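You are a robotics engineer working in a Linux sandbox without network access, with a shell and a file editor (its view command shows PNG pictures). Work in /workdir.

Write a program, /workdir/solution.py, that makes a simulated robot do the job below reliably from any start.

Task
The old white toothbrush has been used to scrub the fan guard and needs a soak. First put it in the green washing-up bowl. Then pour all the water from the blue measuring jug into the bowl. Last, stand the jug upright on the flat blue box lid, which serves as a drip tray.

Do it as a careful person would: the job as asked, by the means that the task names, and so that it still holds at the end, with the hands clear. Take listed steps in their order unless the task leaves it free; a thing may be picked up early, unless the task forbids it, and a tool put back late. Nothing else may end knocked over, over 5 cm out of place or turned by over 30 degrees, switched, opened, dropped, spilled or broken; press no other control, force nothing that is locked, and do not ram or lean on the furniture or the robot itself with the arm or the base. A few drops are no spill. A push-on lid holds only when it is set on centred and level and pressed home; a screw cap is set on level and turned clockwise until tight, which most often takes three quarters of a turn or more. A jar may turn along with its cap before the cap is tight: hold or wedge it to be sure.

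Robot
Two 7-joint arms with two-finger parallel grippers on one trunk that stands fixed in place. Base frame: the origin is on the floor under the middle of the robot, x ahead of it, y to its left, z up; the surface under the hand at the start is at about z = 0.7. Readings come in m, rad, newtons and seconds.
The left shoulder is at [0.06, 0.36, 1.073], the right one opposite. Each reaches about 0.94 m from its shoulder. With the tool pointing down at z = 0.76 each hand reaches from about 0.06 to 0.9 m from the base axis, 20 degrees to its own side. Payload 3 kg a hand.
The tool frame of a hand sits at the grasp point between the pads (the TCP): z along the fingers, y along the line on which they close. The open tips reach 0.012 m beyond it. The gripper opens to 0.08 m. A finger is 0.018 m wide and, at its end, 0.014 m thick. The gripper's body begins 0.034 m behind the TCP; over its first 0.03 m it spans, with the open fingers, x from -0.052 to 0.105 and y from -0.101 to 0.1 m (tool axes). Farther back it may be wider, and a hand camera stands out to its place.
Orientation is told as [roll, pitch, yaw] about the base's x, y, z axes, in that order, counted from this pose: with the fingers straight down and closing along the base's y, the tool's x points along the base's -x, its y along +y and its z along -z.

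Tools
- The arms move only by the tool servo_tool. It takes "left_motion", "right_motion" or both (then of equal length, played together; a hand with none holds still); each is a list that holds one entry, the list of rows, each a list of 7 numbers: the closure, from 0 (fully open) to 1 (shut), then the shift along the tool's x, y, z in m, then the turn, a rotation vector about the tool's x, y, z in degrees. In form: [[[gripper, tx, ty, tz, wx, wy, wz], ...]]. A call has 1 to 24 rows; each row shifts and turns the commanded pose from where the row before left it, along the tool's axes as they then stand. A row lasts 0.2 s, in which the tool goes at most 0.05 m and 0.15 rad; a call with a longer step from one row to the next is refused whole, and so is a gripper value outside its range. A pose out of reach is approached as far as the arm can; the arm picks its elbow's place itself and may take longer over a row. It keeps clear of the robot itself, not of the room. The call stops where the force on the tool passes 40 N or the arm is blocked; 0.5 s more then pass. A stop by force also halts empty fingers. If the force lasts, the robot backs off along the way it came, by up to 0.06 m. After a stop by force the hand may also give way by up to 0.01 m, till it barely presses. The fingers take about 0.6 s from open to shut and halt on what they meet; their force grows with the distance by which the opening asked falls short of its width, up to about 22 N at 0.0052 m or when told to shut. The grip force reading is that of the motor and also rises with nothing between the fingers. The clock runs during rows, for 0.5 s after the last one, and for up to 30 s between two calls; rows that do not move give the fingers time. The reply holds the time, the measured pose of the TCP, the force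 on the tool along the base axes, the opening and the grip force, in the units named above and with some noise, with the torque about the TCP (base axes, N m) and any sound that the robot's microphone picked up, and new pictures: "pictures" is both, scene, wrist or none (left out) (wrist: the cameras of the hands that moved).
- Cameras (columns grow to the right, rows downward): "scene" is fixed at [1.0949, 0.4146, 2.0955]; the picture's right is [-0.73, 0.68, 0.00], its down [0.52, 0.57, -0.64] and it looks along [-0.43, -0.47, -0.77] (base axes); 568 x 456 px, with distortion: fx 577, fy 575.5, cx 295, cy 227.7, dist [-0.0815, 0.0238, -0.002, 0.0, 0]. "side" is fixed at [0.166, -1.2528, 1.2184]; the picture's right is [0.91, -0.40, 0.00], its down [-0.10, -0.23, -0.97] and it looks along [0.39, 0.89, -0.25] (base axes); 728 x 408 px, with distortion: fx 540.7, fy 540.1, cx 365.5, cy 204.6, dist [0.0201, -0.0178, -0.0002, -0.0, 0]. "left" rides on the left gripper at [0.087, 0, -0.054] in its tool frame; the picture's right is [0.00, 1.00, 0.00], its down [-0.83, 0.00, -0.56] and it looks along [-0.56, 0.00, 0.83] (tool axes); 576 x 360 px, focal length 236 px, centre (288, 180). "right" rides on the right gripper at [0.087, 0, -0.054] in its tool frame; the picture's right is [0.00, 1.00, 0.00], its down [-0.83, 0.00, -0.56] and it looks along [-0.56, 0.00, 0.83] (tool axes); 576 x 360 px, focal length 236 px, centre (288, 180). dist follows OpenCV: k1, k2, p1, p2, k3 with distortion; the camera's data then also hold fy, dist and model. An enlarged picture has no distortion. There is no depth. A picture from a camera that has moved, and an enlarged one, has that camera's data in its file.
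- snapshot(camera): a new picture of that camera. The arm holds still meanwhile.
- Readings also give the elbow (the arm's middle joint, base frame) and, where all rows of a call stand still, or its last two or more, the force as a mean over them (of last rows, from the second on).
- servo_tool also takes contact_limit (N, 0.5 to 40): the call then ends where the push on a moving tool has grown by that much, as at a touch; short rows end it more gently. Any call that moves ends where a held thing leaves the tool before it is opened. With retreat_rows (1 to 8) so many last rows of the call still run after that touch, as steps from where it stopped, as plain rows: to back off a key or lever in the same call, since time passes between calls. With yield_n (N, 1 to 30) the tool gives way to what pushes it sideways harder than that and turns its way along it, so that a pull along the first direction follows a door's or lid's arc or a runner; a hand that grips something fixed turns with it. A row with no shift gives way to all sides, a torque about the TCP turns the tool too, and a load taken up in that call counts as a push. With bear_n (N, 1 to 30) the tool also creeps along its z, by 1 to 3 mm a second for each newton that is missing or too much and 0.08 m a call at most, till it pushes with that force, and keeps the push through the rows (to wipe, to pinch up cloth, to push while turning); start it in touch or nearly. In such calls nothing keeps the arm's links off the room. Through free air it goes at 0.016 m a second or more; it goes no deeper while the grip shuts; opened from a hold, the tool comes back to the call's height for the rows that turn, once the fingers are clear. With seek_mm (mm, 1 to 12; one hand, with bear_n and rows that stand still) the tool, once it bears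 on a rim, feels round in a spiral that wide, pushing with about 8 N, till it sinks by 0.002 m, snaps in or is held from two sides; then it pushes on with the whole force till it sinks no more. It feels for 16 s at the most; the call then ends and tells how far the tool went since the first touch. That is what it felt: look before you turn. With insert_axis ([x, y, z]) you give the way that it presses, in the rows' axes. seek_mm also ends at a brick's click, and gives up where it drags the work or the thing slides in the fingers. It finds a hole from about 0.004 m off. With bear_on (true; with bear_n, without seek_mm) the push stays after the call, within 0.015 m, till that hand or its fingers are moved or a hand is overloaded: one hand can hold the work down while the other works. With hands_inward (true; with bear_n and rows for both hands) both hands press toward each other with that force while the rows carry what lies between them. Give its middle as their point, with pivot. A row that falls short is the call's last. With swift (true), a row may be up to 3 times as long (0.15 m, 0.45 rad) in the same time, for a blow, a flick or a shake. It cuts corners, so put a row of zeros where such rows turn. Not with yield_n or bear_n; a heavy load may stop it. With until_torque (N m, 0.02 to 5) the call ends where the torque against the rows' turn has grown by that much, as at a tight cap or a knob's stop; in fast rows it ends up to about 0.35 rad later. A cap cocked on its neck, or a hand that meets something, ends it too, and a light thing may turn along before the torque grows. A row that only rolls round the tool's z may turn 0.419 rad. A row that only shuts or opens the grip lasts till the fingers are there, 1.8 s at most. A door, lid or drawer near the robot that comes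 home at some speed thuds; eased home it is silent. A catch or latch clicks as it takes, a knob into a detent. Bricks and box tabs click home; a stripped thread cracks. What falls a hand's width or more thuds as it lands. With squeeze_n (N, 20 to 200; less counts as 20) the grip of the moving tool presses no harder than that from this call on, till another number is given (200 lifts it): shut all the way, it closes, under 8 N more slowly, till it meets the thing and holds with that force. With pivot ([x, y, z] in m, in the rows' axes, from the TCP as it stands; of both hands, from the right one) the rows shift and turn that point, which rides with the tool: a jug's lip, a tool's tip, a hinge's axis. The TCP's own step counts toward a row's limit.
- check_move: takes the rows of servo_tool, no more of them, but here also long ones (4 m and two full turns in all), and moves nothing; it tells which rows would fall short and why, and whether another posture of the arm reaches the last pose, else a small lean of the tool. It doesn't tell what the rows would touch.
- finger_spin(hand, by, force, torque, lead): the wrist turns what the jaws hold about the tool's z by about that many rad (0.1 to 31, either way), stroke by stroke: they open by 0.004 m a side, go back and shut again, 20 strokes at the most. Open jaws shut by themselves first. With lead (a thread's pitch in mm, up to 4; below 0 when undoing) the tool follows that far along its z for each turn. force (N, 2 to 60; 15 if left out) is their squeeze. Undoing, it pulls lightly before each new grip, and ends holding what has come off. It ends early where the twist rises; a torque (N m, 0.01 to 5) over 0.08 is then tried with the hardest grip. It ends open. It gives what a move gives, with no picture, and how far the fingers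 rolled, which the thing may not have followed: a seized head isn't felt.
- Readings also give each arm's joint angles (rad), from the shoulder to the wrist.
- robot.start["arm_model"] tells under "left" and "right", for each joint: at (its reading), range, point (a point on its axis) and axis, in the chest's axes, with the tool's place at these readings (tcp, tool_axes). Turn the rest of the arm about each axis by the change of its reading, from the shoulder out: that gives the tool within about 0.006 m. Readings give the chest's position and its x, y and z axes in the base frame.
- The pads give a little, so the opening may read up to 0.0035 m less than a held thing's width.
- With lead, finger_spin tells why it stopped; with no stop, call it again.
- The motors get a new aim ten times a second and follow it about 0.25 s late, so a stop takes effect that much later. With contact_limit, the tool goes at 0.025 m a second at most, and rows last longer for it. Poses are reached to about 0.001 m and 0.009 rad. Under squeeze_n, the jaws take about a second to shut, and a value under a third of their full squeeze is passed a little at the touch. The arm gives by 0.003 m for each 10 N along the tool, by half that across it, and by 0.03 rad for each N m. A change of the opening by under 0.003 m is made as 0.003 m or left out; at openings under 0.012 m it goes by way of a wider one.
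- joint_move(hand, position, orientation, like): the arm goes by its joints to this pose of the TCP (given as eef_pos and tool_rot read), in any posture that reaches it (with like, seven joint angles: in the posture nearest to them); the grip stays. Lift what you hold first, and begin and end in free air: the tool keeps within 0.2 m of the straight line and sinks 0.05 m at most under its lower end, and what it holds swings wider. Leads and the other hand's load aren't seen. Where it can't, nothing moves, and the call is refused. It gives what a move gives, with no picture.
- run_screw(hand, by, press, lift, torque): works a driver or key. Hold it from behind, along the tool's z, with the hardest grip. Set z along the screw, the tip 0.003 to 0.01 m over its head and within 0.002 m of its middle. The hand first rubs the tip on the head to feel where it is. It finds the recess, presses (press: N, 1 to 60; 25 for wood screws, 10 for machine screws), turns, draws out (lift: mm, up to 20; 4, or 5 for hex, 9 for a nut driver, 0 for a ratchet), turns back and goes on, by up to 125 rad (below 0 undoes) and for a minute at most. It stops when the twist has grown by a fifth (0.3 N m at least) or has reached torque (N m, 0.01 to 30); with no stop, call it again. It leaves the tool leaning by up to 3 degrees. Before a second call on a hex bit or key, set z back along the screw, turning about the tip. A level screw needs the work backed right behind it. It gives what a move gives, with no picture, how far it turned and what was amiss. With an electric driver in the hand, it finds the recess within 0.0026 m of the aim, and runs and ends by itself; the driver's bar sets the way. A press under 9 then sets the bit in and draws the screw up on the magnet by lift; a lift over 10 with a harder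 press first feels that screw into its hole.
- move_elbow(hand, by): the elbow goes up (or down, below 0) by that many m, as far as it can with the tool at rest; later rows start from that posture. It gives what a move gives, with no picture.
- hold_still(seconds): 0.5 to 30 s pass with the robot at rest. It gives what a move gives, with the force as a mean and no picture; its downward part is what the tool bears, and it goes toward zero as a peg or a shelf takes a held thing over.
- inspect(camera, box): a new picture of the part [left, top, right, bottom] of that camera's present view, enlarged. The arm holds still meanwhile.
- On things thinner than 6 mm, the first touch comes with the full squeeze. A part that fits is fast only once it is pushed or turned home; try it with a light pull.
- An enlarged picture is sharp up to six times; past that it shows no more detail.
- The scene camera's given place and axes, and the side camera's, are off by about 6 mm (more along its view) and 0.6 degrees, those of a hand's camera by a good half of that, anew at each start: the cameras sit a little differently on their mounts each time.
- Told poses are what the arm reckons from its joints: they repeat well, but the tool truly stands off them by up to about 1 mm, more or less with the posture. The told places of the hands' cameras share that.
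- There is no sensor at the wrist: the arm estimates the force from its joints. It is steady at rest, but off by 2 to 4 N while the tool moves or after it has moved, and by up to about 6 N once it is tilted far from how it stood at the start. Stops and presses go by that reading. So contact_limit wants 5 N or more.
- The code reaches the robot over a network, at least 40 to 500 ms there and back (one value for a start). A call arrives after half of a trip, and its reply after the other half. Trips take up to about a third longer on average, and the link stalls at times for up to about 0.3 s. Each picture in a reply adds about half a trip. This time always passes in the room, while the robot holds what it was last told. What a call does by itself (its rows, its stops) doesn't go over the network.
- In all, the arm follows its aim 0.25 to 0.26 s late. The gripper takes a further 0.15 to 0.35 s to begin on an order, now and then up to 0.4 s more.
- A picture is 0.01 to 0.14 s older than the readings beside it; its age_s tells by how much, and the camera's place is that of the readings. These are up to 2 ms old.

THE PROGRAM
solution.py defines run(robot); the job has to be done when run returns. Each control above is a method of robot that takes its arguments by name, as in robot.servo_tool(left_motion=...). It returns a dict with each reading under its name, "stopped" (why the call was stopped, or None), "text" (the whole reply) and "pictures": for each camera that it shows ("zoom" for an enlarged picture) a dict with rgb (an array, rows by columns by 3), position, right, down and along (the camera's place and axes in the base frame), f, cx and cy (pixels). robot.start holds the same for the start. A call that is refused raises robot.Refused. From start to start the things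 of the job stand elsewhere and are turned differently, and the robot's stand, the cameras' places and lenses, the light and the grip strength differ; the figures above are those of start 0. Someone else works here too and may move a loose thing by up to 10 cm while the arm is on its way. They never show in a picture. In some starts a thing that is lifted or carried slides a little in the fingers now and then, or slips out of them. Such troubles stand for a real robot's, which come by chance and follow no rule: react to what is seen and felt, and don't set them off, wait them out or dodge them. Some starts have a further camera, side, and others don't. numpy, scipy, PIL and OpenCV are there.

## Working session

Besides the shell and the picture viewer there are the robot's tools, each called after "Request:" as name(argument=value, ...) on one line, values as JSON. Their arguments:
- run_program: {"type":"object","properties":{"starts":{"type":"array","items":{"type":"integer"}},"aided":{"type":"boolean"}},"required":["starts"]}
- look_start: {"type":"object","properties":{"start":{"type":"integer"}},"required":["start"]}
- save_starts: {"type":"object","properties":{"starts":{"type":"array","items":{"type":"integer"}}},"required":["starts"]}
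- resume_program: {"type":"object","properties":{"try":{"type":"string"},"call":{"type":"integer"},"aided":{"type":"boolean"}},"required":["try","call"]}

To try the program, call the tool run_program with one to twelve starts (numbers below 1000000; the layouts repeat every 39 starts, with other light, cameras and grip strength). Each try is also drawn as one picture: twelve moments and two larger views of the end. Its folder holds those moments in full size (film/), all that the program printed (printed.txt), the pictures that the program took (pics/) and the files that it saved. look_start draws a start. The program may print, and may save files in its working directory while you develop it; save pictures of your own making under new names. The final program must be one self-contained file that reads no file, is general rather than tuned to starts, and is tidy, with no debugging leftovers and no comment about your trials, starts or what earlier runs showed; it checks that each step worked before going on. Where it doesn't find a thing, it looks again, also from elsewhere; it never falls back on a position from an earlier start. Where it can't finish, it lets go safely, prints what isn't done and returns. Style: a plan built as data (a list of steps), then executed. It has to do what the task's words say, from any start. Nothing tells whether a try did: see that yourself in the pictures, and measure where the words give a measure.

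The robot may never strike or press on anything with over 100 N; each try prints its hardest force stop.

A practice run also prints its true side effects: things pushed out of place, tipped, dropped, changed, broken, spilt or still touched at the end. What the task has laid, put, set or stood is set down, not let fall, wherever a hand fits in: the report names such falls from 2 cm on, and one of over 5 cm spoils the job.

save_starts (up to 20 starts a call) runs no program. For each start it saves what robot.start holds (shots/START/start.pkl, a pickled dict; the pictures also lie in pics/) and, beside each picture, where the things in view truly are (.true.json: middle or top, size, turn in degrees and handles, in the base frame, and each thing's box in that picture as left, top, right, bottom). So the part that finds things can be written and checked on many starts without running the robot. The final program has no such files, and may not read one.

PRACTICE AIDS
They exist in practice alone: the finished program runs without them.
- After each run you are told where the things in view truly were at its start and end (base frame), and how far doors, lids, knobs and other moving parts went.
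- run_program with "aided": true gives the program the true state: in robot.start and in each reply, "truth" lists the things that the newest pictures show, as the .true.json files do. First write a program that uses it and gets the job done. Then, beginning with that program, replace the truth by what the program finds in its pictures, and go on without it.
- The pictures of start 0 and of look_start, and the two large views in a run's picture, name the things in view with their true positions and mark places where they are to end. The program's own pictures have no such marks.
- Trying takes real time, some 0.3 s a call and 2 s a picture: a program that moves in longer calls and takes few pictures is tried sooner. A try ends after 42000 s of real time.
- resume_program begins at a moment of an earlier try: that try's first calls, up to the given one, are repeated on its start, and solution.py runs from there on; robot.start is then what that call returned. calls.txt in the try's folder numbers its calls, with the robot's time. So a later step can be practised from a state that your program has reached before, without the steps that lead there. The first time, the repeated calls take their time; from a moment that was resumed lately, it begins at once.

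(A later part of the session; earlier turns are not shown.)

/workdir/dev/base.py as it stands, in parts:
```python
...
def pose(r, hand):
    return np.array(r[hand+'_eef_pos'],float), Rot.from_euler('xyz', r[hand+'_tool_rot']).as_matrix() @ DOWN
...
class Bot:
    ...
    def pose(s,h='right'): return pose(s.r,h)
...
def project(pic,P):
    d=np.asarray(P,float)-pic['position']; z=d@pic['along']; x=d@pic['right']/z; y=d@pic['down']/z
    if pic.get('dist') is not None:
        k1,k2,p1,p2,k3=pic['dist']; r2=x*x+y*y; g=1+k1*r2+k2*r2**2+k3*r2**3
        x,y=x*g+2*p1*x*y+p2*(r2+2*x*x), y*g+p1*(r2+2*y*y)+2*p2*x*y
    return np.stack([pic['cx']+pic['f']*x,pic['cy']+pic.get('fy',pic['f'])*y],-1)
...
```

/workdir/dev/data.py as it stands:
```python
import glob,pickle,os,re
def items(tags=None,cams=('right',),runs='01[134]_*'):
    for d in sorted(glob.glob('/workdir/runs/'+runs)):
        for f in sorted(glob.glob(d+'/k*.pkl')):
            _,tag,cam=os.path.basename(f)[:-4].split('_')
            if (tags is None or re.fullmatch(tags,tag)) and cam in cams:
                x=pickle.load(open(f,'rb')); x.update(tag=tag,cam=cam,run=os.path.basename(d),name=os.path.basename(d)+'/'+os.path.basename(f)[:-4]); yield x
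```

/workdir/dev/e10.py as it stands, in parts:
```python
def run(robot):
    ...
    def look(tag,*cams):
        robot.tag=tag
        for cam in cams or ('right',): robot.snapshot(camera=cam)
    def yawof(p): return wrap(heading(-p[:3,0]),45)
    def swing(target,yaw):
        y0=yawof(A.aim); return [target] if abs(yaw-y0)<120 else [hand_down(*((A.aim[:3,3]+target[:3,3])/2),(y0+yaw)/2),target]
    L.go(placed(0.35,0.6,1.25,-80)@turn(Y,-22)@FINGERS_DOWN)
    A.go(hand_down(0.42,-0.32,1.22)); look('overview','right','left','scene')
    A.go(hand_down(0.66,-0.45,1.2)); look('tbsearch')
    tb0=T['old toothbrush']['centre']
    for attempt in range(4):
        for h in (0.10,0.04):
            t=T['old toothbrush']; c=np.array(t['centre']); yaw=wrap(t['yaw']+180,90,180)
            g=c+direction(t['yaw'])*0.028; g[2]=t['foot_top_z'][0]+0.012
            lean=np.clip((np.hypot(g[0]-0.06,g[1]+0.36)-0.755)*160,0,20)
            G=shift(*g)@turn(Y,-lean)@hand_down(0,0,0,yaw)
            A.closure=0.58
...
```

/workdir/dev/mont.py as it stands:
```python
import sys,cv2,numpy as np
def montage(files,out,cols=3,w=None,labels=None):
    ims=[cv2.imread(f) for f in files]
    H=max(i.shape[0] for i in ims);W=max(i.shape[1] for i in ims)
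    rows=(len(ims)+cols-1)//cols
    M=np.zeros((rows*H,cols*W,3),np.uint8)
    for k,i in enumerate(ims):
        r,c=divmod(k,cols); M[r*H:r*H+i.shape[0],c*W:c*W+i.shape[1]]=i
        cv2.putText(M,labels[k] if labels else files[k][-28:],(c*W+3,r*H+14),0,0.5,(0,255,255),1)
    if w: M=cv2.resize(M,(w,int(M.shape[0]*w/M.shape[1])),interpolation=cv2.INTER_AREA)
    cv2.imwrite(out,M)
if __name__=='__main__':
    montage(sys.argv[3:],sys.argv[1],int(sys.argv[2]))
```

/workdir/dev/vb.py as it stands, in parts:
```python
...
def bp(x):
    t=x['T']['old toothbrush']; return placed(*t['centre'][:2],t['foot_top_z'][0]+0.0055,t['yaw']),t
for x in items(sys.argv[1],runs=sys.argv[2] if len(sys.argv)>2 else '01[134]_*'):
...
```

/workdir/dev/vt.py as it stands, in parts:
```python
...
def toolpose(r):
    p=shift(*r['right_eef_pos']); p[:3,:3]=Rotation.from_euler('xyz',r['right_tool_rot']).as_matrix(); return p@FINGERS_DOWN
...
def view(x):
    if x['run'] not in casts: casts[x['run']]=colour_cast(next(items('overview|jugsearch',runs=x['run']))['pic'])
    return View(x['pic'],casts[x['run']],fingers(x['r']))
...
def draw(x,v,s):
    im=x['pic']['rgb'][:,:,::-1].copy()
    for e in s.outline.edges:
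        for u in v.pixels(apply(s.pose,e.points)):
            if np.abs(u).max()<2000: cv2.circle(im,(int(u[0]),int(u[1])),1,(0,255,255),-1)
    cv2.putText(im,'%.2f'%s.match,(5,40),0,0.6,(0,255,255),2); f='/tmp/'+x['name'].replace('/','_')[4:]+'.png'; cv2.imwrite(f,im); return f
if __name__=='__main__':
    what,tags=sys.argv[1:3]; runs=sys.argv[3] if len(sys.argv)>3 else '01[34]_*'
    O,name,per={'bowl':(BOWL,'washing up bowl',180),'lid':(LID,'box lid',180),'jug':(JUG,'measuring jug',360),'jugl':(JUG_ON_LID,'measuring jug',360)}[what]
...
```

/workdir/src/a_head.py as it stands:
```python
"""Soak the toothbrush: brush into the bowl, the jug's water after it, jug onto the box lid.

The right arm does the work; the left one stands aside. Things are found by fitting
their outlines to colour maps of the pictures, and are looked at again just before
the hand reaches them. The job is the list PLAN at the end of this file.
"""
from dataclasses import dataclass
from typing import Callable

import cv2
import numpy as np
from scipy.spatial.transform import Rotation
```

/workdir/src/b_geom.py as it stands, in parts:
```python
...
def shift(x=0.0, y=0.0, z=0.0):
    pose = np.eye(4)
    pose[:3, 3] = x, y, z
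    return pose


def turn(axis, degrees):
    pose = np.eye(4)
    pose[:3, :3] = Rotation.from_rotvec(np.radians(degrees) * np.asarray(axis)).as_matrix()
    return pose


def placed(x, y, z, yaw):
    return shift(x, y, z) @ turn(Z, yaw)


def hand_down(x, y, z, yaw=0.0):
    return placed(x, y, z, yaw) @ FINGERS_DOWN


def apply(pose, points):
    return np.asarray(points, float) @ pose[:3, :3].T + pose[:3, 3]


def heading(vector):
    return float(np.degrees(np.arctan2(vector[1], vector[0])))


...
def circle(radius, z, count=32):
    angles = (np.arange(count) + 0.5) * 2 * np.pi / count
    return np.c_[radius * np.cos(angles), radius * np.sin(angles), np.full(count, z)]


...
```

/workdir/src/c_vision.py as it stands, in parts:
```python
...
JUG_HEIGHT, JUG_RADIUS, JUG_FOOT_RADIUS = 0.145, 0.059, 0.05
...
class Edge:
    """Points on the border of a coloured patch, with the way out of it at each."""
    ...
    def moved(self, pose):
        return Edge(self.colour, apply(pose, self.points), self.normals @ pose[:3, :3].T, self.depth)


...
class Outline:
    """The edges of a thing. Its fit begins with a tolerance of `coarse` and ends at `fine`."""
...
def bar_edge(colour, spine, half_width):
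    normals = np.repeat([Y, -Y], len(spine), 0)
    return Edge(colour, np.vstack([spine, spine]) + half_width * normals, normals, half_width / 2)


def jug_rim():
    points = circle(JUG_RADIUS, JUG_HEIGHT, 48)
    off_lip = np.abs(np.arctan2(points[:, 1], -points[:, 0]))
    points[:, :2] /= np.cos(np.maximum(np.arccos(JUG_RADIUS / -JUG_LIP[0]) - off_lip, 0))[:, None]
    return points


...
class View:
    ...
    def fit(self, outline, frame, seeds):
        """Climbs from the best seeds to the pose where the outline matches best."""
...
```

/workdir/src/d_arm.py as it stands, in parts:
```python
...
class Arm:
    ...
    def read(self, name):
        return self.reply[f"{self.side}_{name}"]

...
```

View /workdir/dev/m1.png

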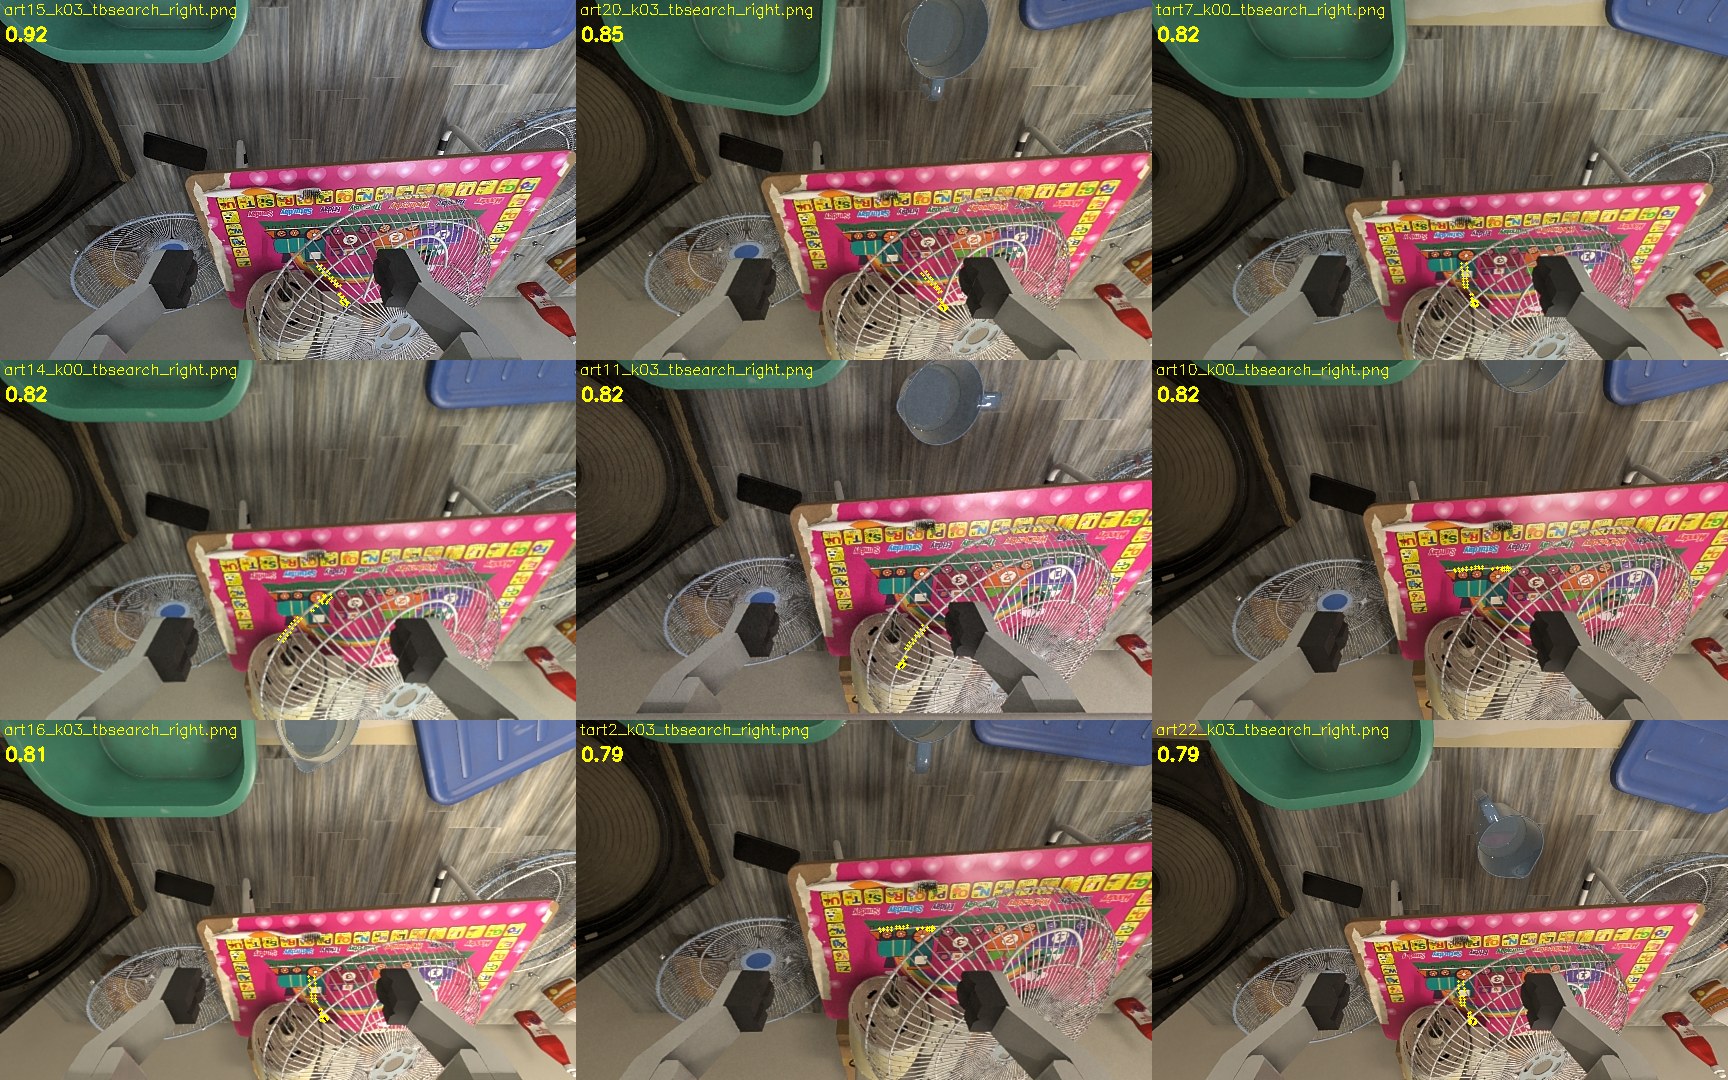

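```bash
cd /workdir; cat > dev/t.py <<'E'
from vt import *
from base import project
s=0.0008; u,v=np.meshgrid(np.arange(-0.56,0.2,s),np.arange(0.45,-0.12,-s)); out=[]
for tags in ('tbsearch','overview'):
  S=0;W=0
  for x in items(tags,runs='01[34]_*'):
    t=x['T']['old toothbrush']
    if int(x['name'].split('/k')[1][:2])>4: continue
    F=placed(*t['centre'][:2],0.95,t['yaw']); P=apply(F,np.stack([u,v,0*u],-1)); uv=project(x['pic'],P).astype(np.float32)
    ok=(uv[...,0]>0)&(uv[...,0]<575)&(uv[...,1]>0)&(uv[...,1]<359)
    S=S+cv2.remap(x['pic']['rgb'][:,:,::-1],uv[...,0],uv[...,1],cv2.INTER_LINEAR)*ok[...,None].astype(float); W=W+ok[...,None]
  im=np.clip(S/np.maximum(W,1)*1.2,0,255).astype(np.uint8)
  for a in range(-54,20,2):
    for b in range(-10,45,2): cv2.circle(im,(int((a/100+0.56)/s),int((0.45-b/100)/s)),1,(255,0,0),-1)
    if a%4==0: cv2.putText(im,str(a),(int((a/100+0.56)/s)-8,12),0,0.4,(0,255,255))
  for b in range(-8,45,4): cv2.putText(im,str(b),(2,int((0.45-b/100)/s)+4),0,0.4,(0,255,255))
  out.append(im)
cv2.imwrite('m1.png',np.hstack(out))
E
cd dev; python t.py; cat > vh.py <<'E'
from vt import *
from mont import montage
rim=jug_rim()
E1=Edge("blueness",circle(JUG_RADIUS,JUG_HEIGHT,96),np.tile(Z,(96,1)))
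bar=np.array([[0.066,0,0.134],[0.075,0,0.134],[0.084,0,0.132],[0.092,0,0.126],[0.096,0,0.115],[0.096,0,0.10],[0.096,0,0.08],[0.096,0,0.06]])
E2=bar_edge("pale blue",bar,0.011)
mode=sys.argv[1]
bad=[];res=[]
for x in items('jugheld|overbowl|tipped|poured|lid19|lid18|lid4',runs='01[134]_*'):
    if x['r']['right_opening']<0.001 or x['r']['right_opening']>0.01: continue
    m=re.findall(r'jug grasp (\S+) (\S+)',open('/workdir/runs/'+x['run']+'/printed.txt').read())
    if not m or (x['run'][:3]=='011' and x['run']!='011_start1'): continue
    phi,s=map(float,m[-1]); h=0.122 if x['run'][:3]=='011' else 0.120
    H=turn(Z,phi)@shift(0.0565,0,h)@turn(Y,3.7)@hand_down(0,0,0,s)
    v=view(x); T=toolpose(x['r']); frame=T@turn(X,90); J0=np.linalg.inv(H@turn(X,90))
    e1=E1.moved(J0); near=apply(np.linalg.inv(H),E1.points)[:,0]>-0.02; e1=Edge(e1.colour,e1.points[near],e1.normals[near])
    O=Outline({'r':[e1],'h':[E2.moved(J0)],'b':[e1,E2.moved(J0)]}[mode],(0,0,0),0.05,0.004,0.0012,0.5)
    seeds=np.random.default_rng(0).uniform([-0.006,-0.005,-30],[0.006,0.025,30],(3000,3))
    sg=v.fit(O,frame,seeds); J=sg.pose@J0; d=np.linalg.inv(frame)@sg.pose
    t=x['T']['measuring jug']; ec=(apply(np.linalg.inv(J),t['centre'])-[0.0135,0,0.0725])*1000
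    print(x['name'][4:].ljust(30),phi,s,'dx %5.1f dz %5.1f rot %5.1f'%(d[0,3]*1000,d[1,3]*1000,heading(d[:3,0])),'m %.2f'%sg.match,'err',ec.round(),'tilt',t['tilt'],round(np.degrees(np.arccos(J[2,2]))))
    if np.linalg.norm(ec)>8: bad.append(draw(x,v,sg))
print(len(bad))
if bad: montage(bad[:12],'/workdir/dev/m2.png',3)
E
python vh.py r
```

```text
start1/k14_jugheld_right       50.0 -90.0 dx -15.6 dz  30.4 rot -28.2 m 0.42 err [-0.  6. 28.] tilt 4 28
start1/k15_overbowl_right      50.0 -90.0 dx   5.7 dz  60.8 rot -47.7 m 0.53 err [ 1.  8. 68.] tilt 1 48
start1/k17_poured_right        50.0 -90.0 dx   6.4 dz  39.4 rot  30.6 m 0.32 err [-12.  17.  44.] tilt 25 31
start1/k18_lid18_right         50.0 -90.0 dx  15.1 dz  39.0 rot  46.6 m 0.42 err [-10.  14.  39.] tilt 25 47
start1/k19_lid4_right          50.0 -90.0 dx   0.2 dz  23.9 rot  26.1 m 0.33 err [-21.  23.  32.] tilt 25 26
start2/k14_jugheld_right       -30.0 90.0 dx -10.9 dz  31.9 rot   7.9 m 0.39 err [ -4. -13.  31.] tilt 4 9
start2/k16_overbowl_right      -30.0 90.0 dx  -7.4 dz  32.1 rot   6.4 m 0.31 err [ -2. -10.  30.] tilt 0 7
start2/k18_tipped_right        -30.0 90.0 dx  10.7 dz  21.7 rot  81.9 m 0.42 err [-14. -31.  29.] tilt 110 109
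start2/k19_poured_right        -30.0 90.0 dx   5.2 dz  30.1 rot  -2.8 m 0.35 err [ 6.  3. 29.] tilt 0 3
start2/k20_lid19_right         -30.0 90.0 dx  -7.8 dz  24.7 rot  12.8 m 0.29 err [ -4. -14.  24.] tilt 0 13
start2/k22_lid4_right          -30.0 90.0 dx -10.0 dz  25.8 rot  13.4 m 0.35 err [ -6. -16.  26.] tilt 0 13
start20/k14_jugheld_right      -45.0 90.0 dx  -3.0 dz  42.6 rot  -0.2 m 0.44 err [ 2. -5. 27.] tilt 4 4
start20/k16_overbowl_right     -45.0 90.0 dx   1.5 dz  36.6 rot  59.1 m 0.42 err [-17. -23.  24.] tilt 1 59
start20/k18_tipped_right       -45.0 90.0 dx  -6.0 dz  16.2 rot  65.9 m 0.30 err [-36. -39.  26.] tilt 110 118
start20/k19_poured_right       -45.0 90.0 dx   7.1 dz  24.7 rot  54.9 m 0.34 err [-22. -26.  12.] tilt 1 55
start20/k20_lid19_right        -45.0 90.0 dx -42.8 dz  18.6 rot -20.6 m 0.57 err [-15. -17.  -5.] tilt 0 21
start20/k22_lid4_right         -45.0 90.0 dx  -0.9 dz  69.2 rot  57.1 m 0.44 err [ 2. -4. 44.] tilt 0 57
start11/k13_jugheld_right      -30.0 -90.0 dx -44.0 dz  12.5 rot -15.6 m 0.47 err [17. 27. -1.] tilt 4 16
start11/k14_overbowl_right     -30.0 -90.0 dx  -8.4 dz  18.9 rot  -4.3 m 0.25 err [ 5.  3. 17.] tilt 1 4
start11/k15_tipped_right       -30.0 -90.0 dx -11.7 dz   9.8 rot   4.3 m 0.21 err [ 9. 11. 10.] tilt 110 109
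start11/k16_poured_right       -30.0 -90.0 dx -12.0 dz  16.4 rot 130.3 m 0.33 err [10.  3. 87.] tilt 0 130
start11/k17_lid19_right        -30.0 -90.0 dx  -8.9 dz  28.2 rot 134.6 m 0.43 err [ 5. -5. 79.] tilt 1 134
start11/k19_lid4_right         -30.0 -90.0 dx   9.6 dz  63.8 rot -45.2 m 0.67 err [ 4. -3. 60.] tilt 0 45
start12/k13_jugheld_right      -30.0 90.0 dx  -0.4 dz  70.0 rot -41.7 m 0.61 err [ -2. -16.  68.] tilt 4 42
start12/k14_overbowl_right     -30.0 90.0 dx   2.4 dz  40.5 rot -10.5 m 0.40 err [ 6.  1. 42.] tilt 1 11
start12/k15_tipped_right       -30.0 90.0 dx  -2.8 dz  32.8 rot  71.2 m 0.45 err [ -7. -22.  42.] tilt 110 111
start12/k16_poured_right       -30.0 90.0 dx  -1.7 dz  27.5 rot   1.0 m 0.35 err [ 1. -4. 27.] tilt 1 1
start12/k17_lid19_right        -30.0 90.0 dx -16.5 dz  26.4 rot  15.4 m 0.43 err [ -8. -23.  29.] tilt 1 15
start12/k19_lid4_right         -30.0 90.0 dx  -6.5 dz  39.8 rot  43.6 m 0.37 err [ -4. -15.  43.] tilt 1 43
start13/k13_jugheld_right      -30.0 90.0 dx  -6.3 dz  10.4 rot  75.0 m 0.41 err [-18. -40.  40.] tilt 4 75
start13/k14_overbowl_right     -30.0 90.0 dx  -9.6 dz  31.3 rot   4.1 m 0.32 err [ -2. -11.  33.] tilt 1 3
start13/k15_tipped_right       -30.0 90.0 dx   2.0 dz  -5.7 rot  55.4 m 0.38 err [-21. -42.  13.] tilt 110 113
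start13/k16_poured_right       -30.0 90.0 dx  -1.9 dz  26.9 rot  58.3 m 0.35 err [ -8. -22.  35.] tilt 1 58
start13/k17_lid19_right        -30.0 90.0 dx   2.3 dz  25.8 rot 103.8 m 0.51 err [-12. -29.  47.] tilt 0 103
start13/k19_lid4_right         -30.0 90.0 dx  -1.7 dz  34.8 rot  -4.8 m 0.36 err [ 3. -3. 36.] tilt 1 5
start15/k21_jugheld_right      -30.0 -90.0 dx  -5.8 dz  28.3 rot  59.2 m 0.52 err [13. 14. 49.] tilt 4 59
start15/k22_overbowl_right     -30.0 -90.0 dx  -6.1 dz  29.8 rot  46.5 m 0.30 err [13. 13. 43.] tilt 1 46
start15/k23_tipped_right       -30.0 -90.0 dx -14.3 dz  47.3 rot -28.7 m 0.26 err [ 8.  6. 36.] tilt 110 114
start15/k24_poured_right       -30.0 -90.0 dx  -6.0 dz  32.3 rot   4.5 m 0.36 err [ 7.  4. 31.] tilt 0 4
start15/k25_lid19_right        -30.0 -90.0 dx   2.9 dz  75.2 rot  64.3 m 0.56 err [ -8. -25.  63.] tilt 0 64
start15/k27_lid4_right         -30.0 -90.0 dx  -3.7 dz  30.0 rot  51.5 m 0.34 err [12. 13. 44.] tilt 0 51
start16/k18_jugheld_right      -30.0 -90.0 dx -10.8 dz  10.4 rot   1.7 m 0.26 err [ 9.  7. 10.] tilt 6 4
start16/k19_overbowl_right     -30.0 -90.0 dx -33.5 dz  18.8 rot -19.6 m 0.38 err [13. 14.  3.] tilt 3 20
start16/k20_tipped_right       -30.0 -90.0 dx   4.2 dz  31.5 rot  75.8 m 0.52 err [12. 10. 47.] tilt 110 86
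start16/k21_poured_right       -30.0 -90.0 dx  -9.9 dz  32.9 rot   7.6 m 0.31 err [ 9.  8. 33.] tilt 1 8
start16/k22_lid19_right        -30.0 -90.0 dx  11.7 dz  59.0 rot -45.2 m 0.46 err [ 2. -8. 58.] tilt 0 45
start16/k24_lid4_right         -30.0 -90.0 dx  -0.0 dz  42.9 rot  67.0 m 0.40 err [ 7.  2. 51.] tilt 0 67
start21/k13_jugheld_right      -30.0 -90.0 dx   7.8 dz  29.1 rot  84.5 m 0.51 err [12. 11. 47.] tilt 4 85
start21/k14_overbowl_right     -30.0 -90.0 dx  -4.6 dz  16.0 rot  58.5 m 0.31 err [19. 23. 41.] tilt 1 58
start21/k15_tipped_right       -30.0 -90.0 dx  -1.3 dz  29.7 rot  66.2 m 0.40 err [11. 12. 48.] tilt 110 89
start21/k16_poured_right       -30.0 -90.0 dx  -7.4 dz  28.5 rot   5.4 m 0.29 err [ 8.  6. 29.] tilt 1 5
start21/k17_lid19_right        -30.0 -90.0 dx   1.6 dz  39.6 rot  19.0 m 0.28 err [ 4. -1. 40.] tilt 1 19
start21/k19_lid4_right         -30.0 -90.0 dx  14.2 dz  62.4 rot -34.7 m 0.33 err [ 1. -9. 63.] tilt 1 35
start22/k13_jugheld_right      -30.0 -90.0 dx   0.1 dz  19.7 rot  93.4 m 0.57 err [17. 18. 58.] tilt 4 94
start22/k14_overbowl_right     -30.0 -90.0 dx -21.4 dz  26.5 rot  -8.0 m 0.31 err [12. 13. 21.] tilt 1 8
start22/k15_tipped_right       -30.0 -90.0 dx   0.8 dz  48.3 rot -38.6 m 0.51 err [ 2. -6. 45.] tilt 110 114
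start22/k16_poured_right       -30.0 -90.0 dx -37.4 dz  21.4 rot -13.5 m 0.32 err [17. 23. 10.] tilt 1 13
start22/k17_lid19_right        -30.0 -90.0 dx   0.5 dz  54.7 rot   9.9 m 0.32 err [ 4. -4. 53.] tilt 1 10
start22/k19_lid4_right         -30.0 -90.0 dx  -5.7 dz  49.8 rot  -9.8 m 0.32 err [ 7.  2. 47.] tilt 1 10
start4/k13_jugheld_right       -30.0 90.0 dx   2.4 dz  42.9 rot -16.5 m 0.37 err [ 6.  0. 46.] tilt 5 17
start4/k14_overbowl_right      -30.0 90.0 dx  -4.9 dz  30.3 rot   2.3 m 0.31 err [-0. -6. 30.] tilt 1 3
start4/k15_tipped_right        -30.0 90.0 dx  -9.2 dz  11.4 rot  55.1 m 0.32 err [-16. -36.  31.] tilt 110 114
start4/k16_poured_right        -30.0 90.0 dx   0.3 dz  30.5 rot  -0.0 m 0.39 err [ 3. -1. 30.] tilt 1 1
start4/k17_lid19_right         -30.0 90.0 dx -16.6 dz  23.2 rot  21.3 m 0.46 err [-11. -24.  30.] tilt 0 21
start4/k19_lid4_right          -30.0 90.0 dx   5.3 dz  14.9 rot  95.1 m 0.41 err [-18. -38.  43.] tilt 1 95
start5/k13_jugheld_right       -30.0 -90.0 dx   1.2 dz  38.9 rot  59.9 m 0.58 err [ 9.  4. 47.] tilt 4 60
start5/k14_overbowl_right      -30.0 -90.0 dx  -1.8 dz  29.7 rot  48.1 m 0.32 err [12. 11. 41.] tilt 1 48
start5/k15_tipped_right        -30.0 -90.0 dx   7.0 dz  25.6 rot  70.4 m 0.46 err [11. 13. 40.] tilt 110 87
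start5/k16_poured_right        -30.0 -90.0 dx  -5.3 dz  30.2 rot   7.7 m 0.27 err [ 7.  3. 30.] tilt 0 8
start5/k17_lid19_right         -30.0 -90.0 dx  -2.8 dz  27.2 rot  45.3 m 0.32 err [12. 13. 39.] tilt 0 45
start5/k19_lid4_right          -30.0 -90.0 dx   0.9 dz  42.2 rot  53.0 m 0.38 err [ 7.  1. 48.] tilt 0 53
71
```

View /workdir/dev/m1.png

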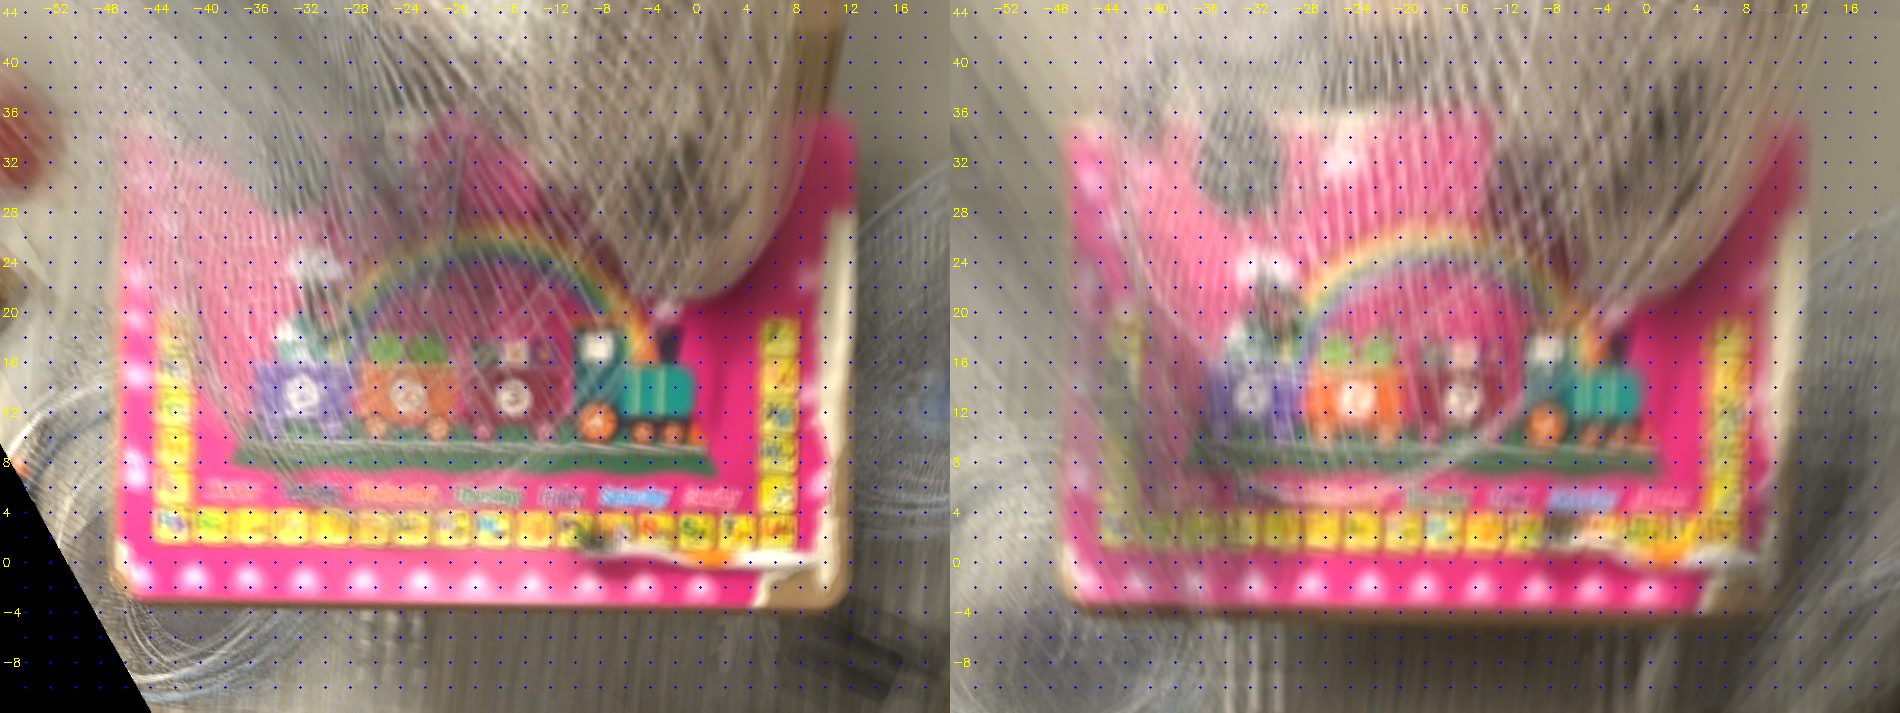

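View /workdir/dev/m2.png

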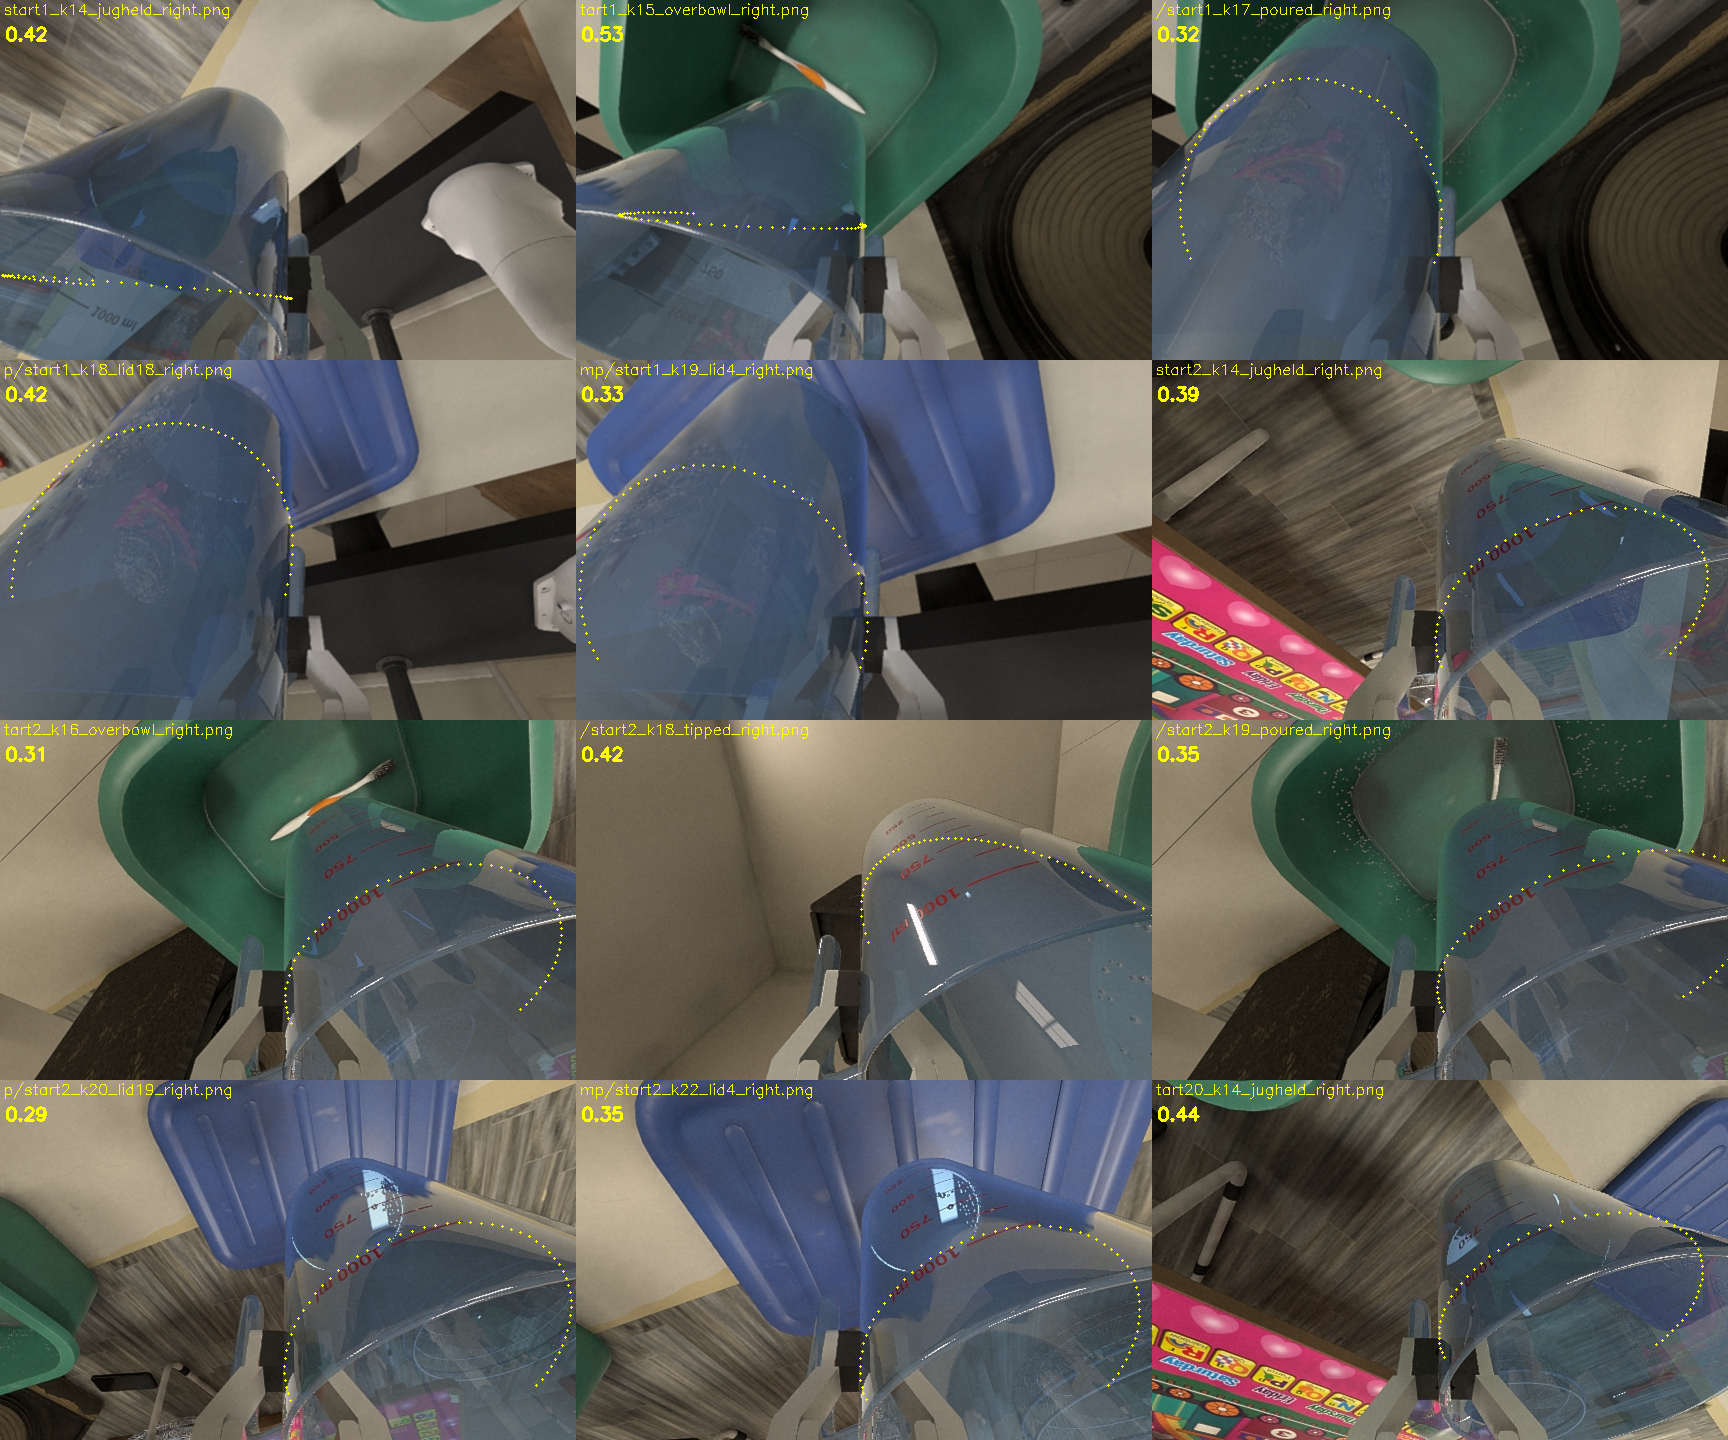

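```bash
cd /workdir; ls; ls src dev runs | head -120; wc -l src/*; cat src/a_head.py src/b_geom.py
```

```text
dev
pics
runs
shots
solution.py
src
start0
dev:
base.py
data.py
e1.py
e10.py
e11.py
e2.py
e3.py
e4.py
e5.py
e6.py
e7.py
e8.py
e9.py
kin.py
km.py
last.sh
lay.py
m1.png
m2.png
mont.py
ov.py
ov2.py
spy.py
summ.py
t.py
t0.png
t14.png
t2.png
t24.png
t5.png
t7.png
t_k00_jug_sidez.png
t_k02_jug_scenez.png
t_k07_jug_rightz.png
t_k09_jug_rightz.png
vb.py
vh.py
vt.py

runs:
003_start0
004_start6
005_start6
006_start0
007_start6
008_start6
009_start28
009_start9
010_start28
010_start9
011_start0
011_start1
011_start10
011_start14
011_start3
011_start7
012_start0
013_start2
013_start20
014_start11
014_start12
014_start13
014_start15
014_start16
014_start21
014_start22
014_start4
014_start5
014_start8
015_start0
016_start0

src:
a_head.py
b_geom.py
c_vision.py
d_arm.py
   13 src/a_head.py
   68 src/b_geom.py
  194 src/c_vision.py
   81 src/d_arm.py
  356 total
"""Soak the toothbrush: brush into the bowl, the jug's water after it, jug onto the box lid.

The right arm does the work; the left one stands aside. Things are found by fitting
their outlines to colour maps of the pictures, and are looked at again just before
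the hand reaches them. The job is the list PLAN at the end of this file.
"""
from dataclasses import dataclass
from typing import Callable

import cv2
import numpy as np
from scipy.spatial.transform import Rotation

# ---------------------------------------------------------------- geometry
# A pose is a 4 x 4 matrix in the base frame. Angles are in degrees, lengths in metres.

X, Y, Z = np.eye(3)
FINGERS_DOWN = np.diag([-1.0, 1.0, -1.0, 1.0])


def shift(x=0.0, y=0.0, z=0.0):
    pose = np.eye(4)
    pose[:3, 3] = x, y, z
    return pose


def turn(axis, degrees):
    pose = np.eye(4)
    pose[:3, :3] = Rotation.from_rotvec(np.radians(degrees) * np.asarray(axis)).as_matrix()
    return pose


def placed(x, y, z, yaw):
    return shift(x, y, z) @ turn(Z, yaw)


def hand_down(x, y, z, yaw=0.0):
    return placed(x, y, z, yaw) @ FINGERS_DOWN


def apply(pose, points):
    return np.asarray(points, float) @ pose[:3, :3].T + pose[:3, 3]


def heading(vector):
    return float(np.degrees(np.arctan2(vector[1], vector[0])))


def direction(degrees):
    return turn(Z, degrees)[:3, 0]


def wrap(degrees, middle=0.0, period=360.0):
    return (degrees - middle + period / 2) % period + middle - period / 2


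def difference(a, b):
    """The shift (base axes) and the rotation vector (a's axes, rad) from pose a to pose b."""
    return b[:3, 3] - a[:3, 3], Rotation.from_matrix(a[:3, :3].T @ b[:3, :3]).as_rotvec()


def between(a, b, share):
    move, spin = difference(a, b)
    pose = shift(*(a[:3, 3] + share * move))
    pose[:3, :3] = a[:3, :3] @ Rotation.from_rotvec(share * spin).as_matrix()
    return pose


def circle(radius, z, count=32):
    angles = (np.arange(count) + 0.5) * 2 * np.pi / count
    return np.c_[radius * np.cos(angles), radius * np.sin(angles), np.full(count, z)]


def rounded_box(length, width, corner, z, count=64):
    points = circle(corner, z)
    points[:, :2] += np.where(points[:, :2] >= 0, 1, -1) * [length / 2 - corner, width / 2 - corner]
    points = np.vstack([points, points[:1]])
    marks = np.r_[0, np.cumsum(np.linalg.norm(np.diff(points, axis=0), axis=1))]
    return np.transpose([np.interp(np.arange(count) * marks[-1] / count, marks, values) for values in points.T])
```

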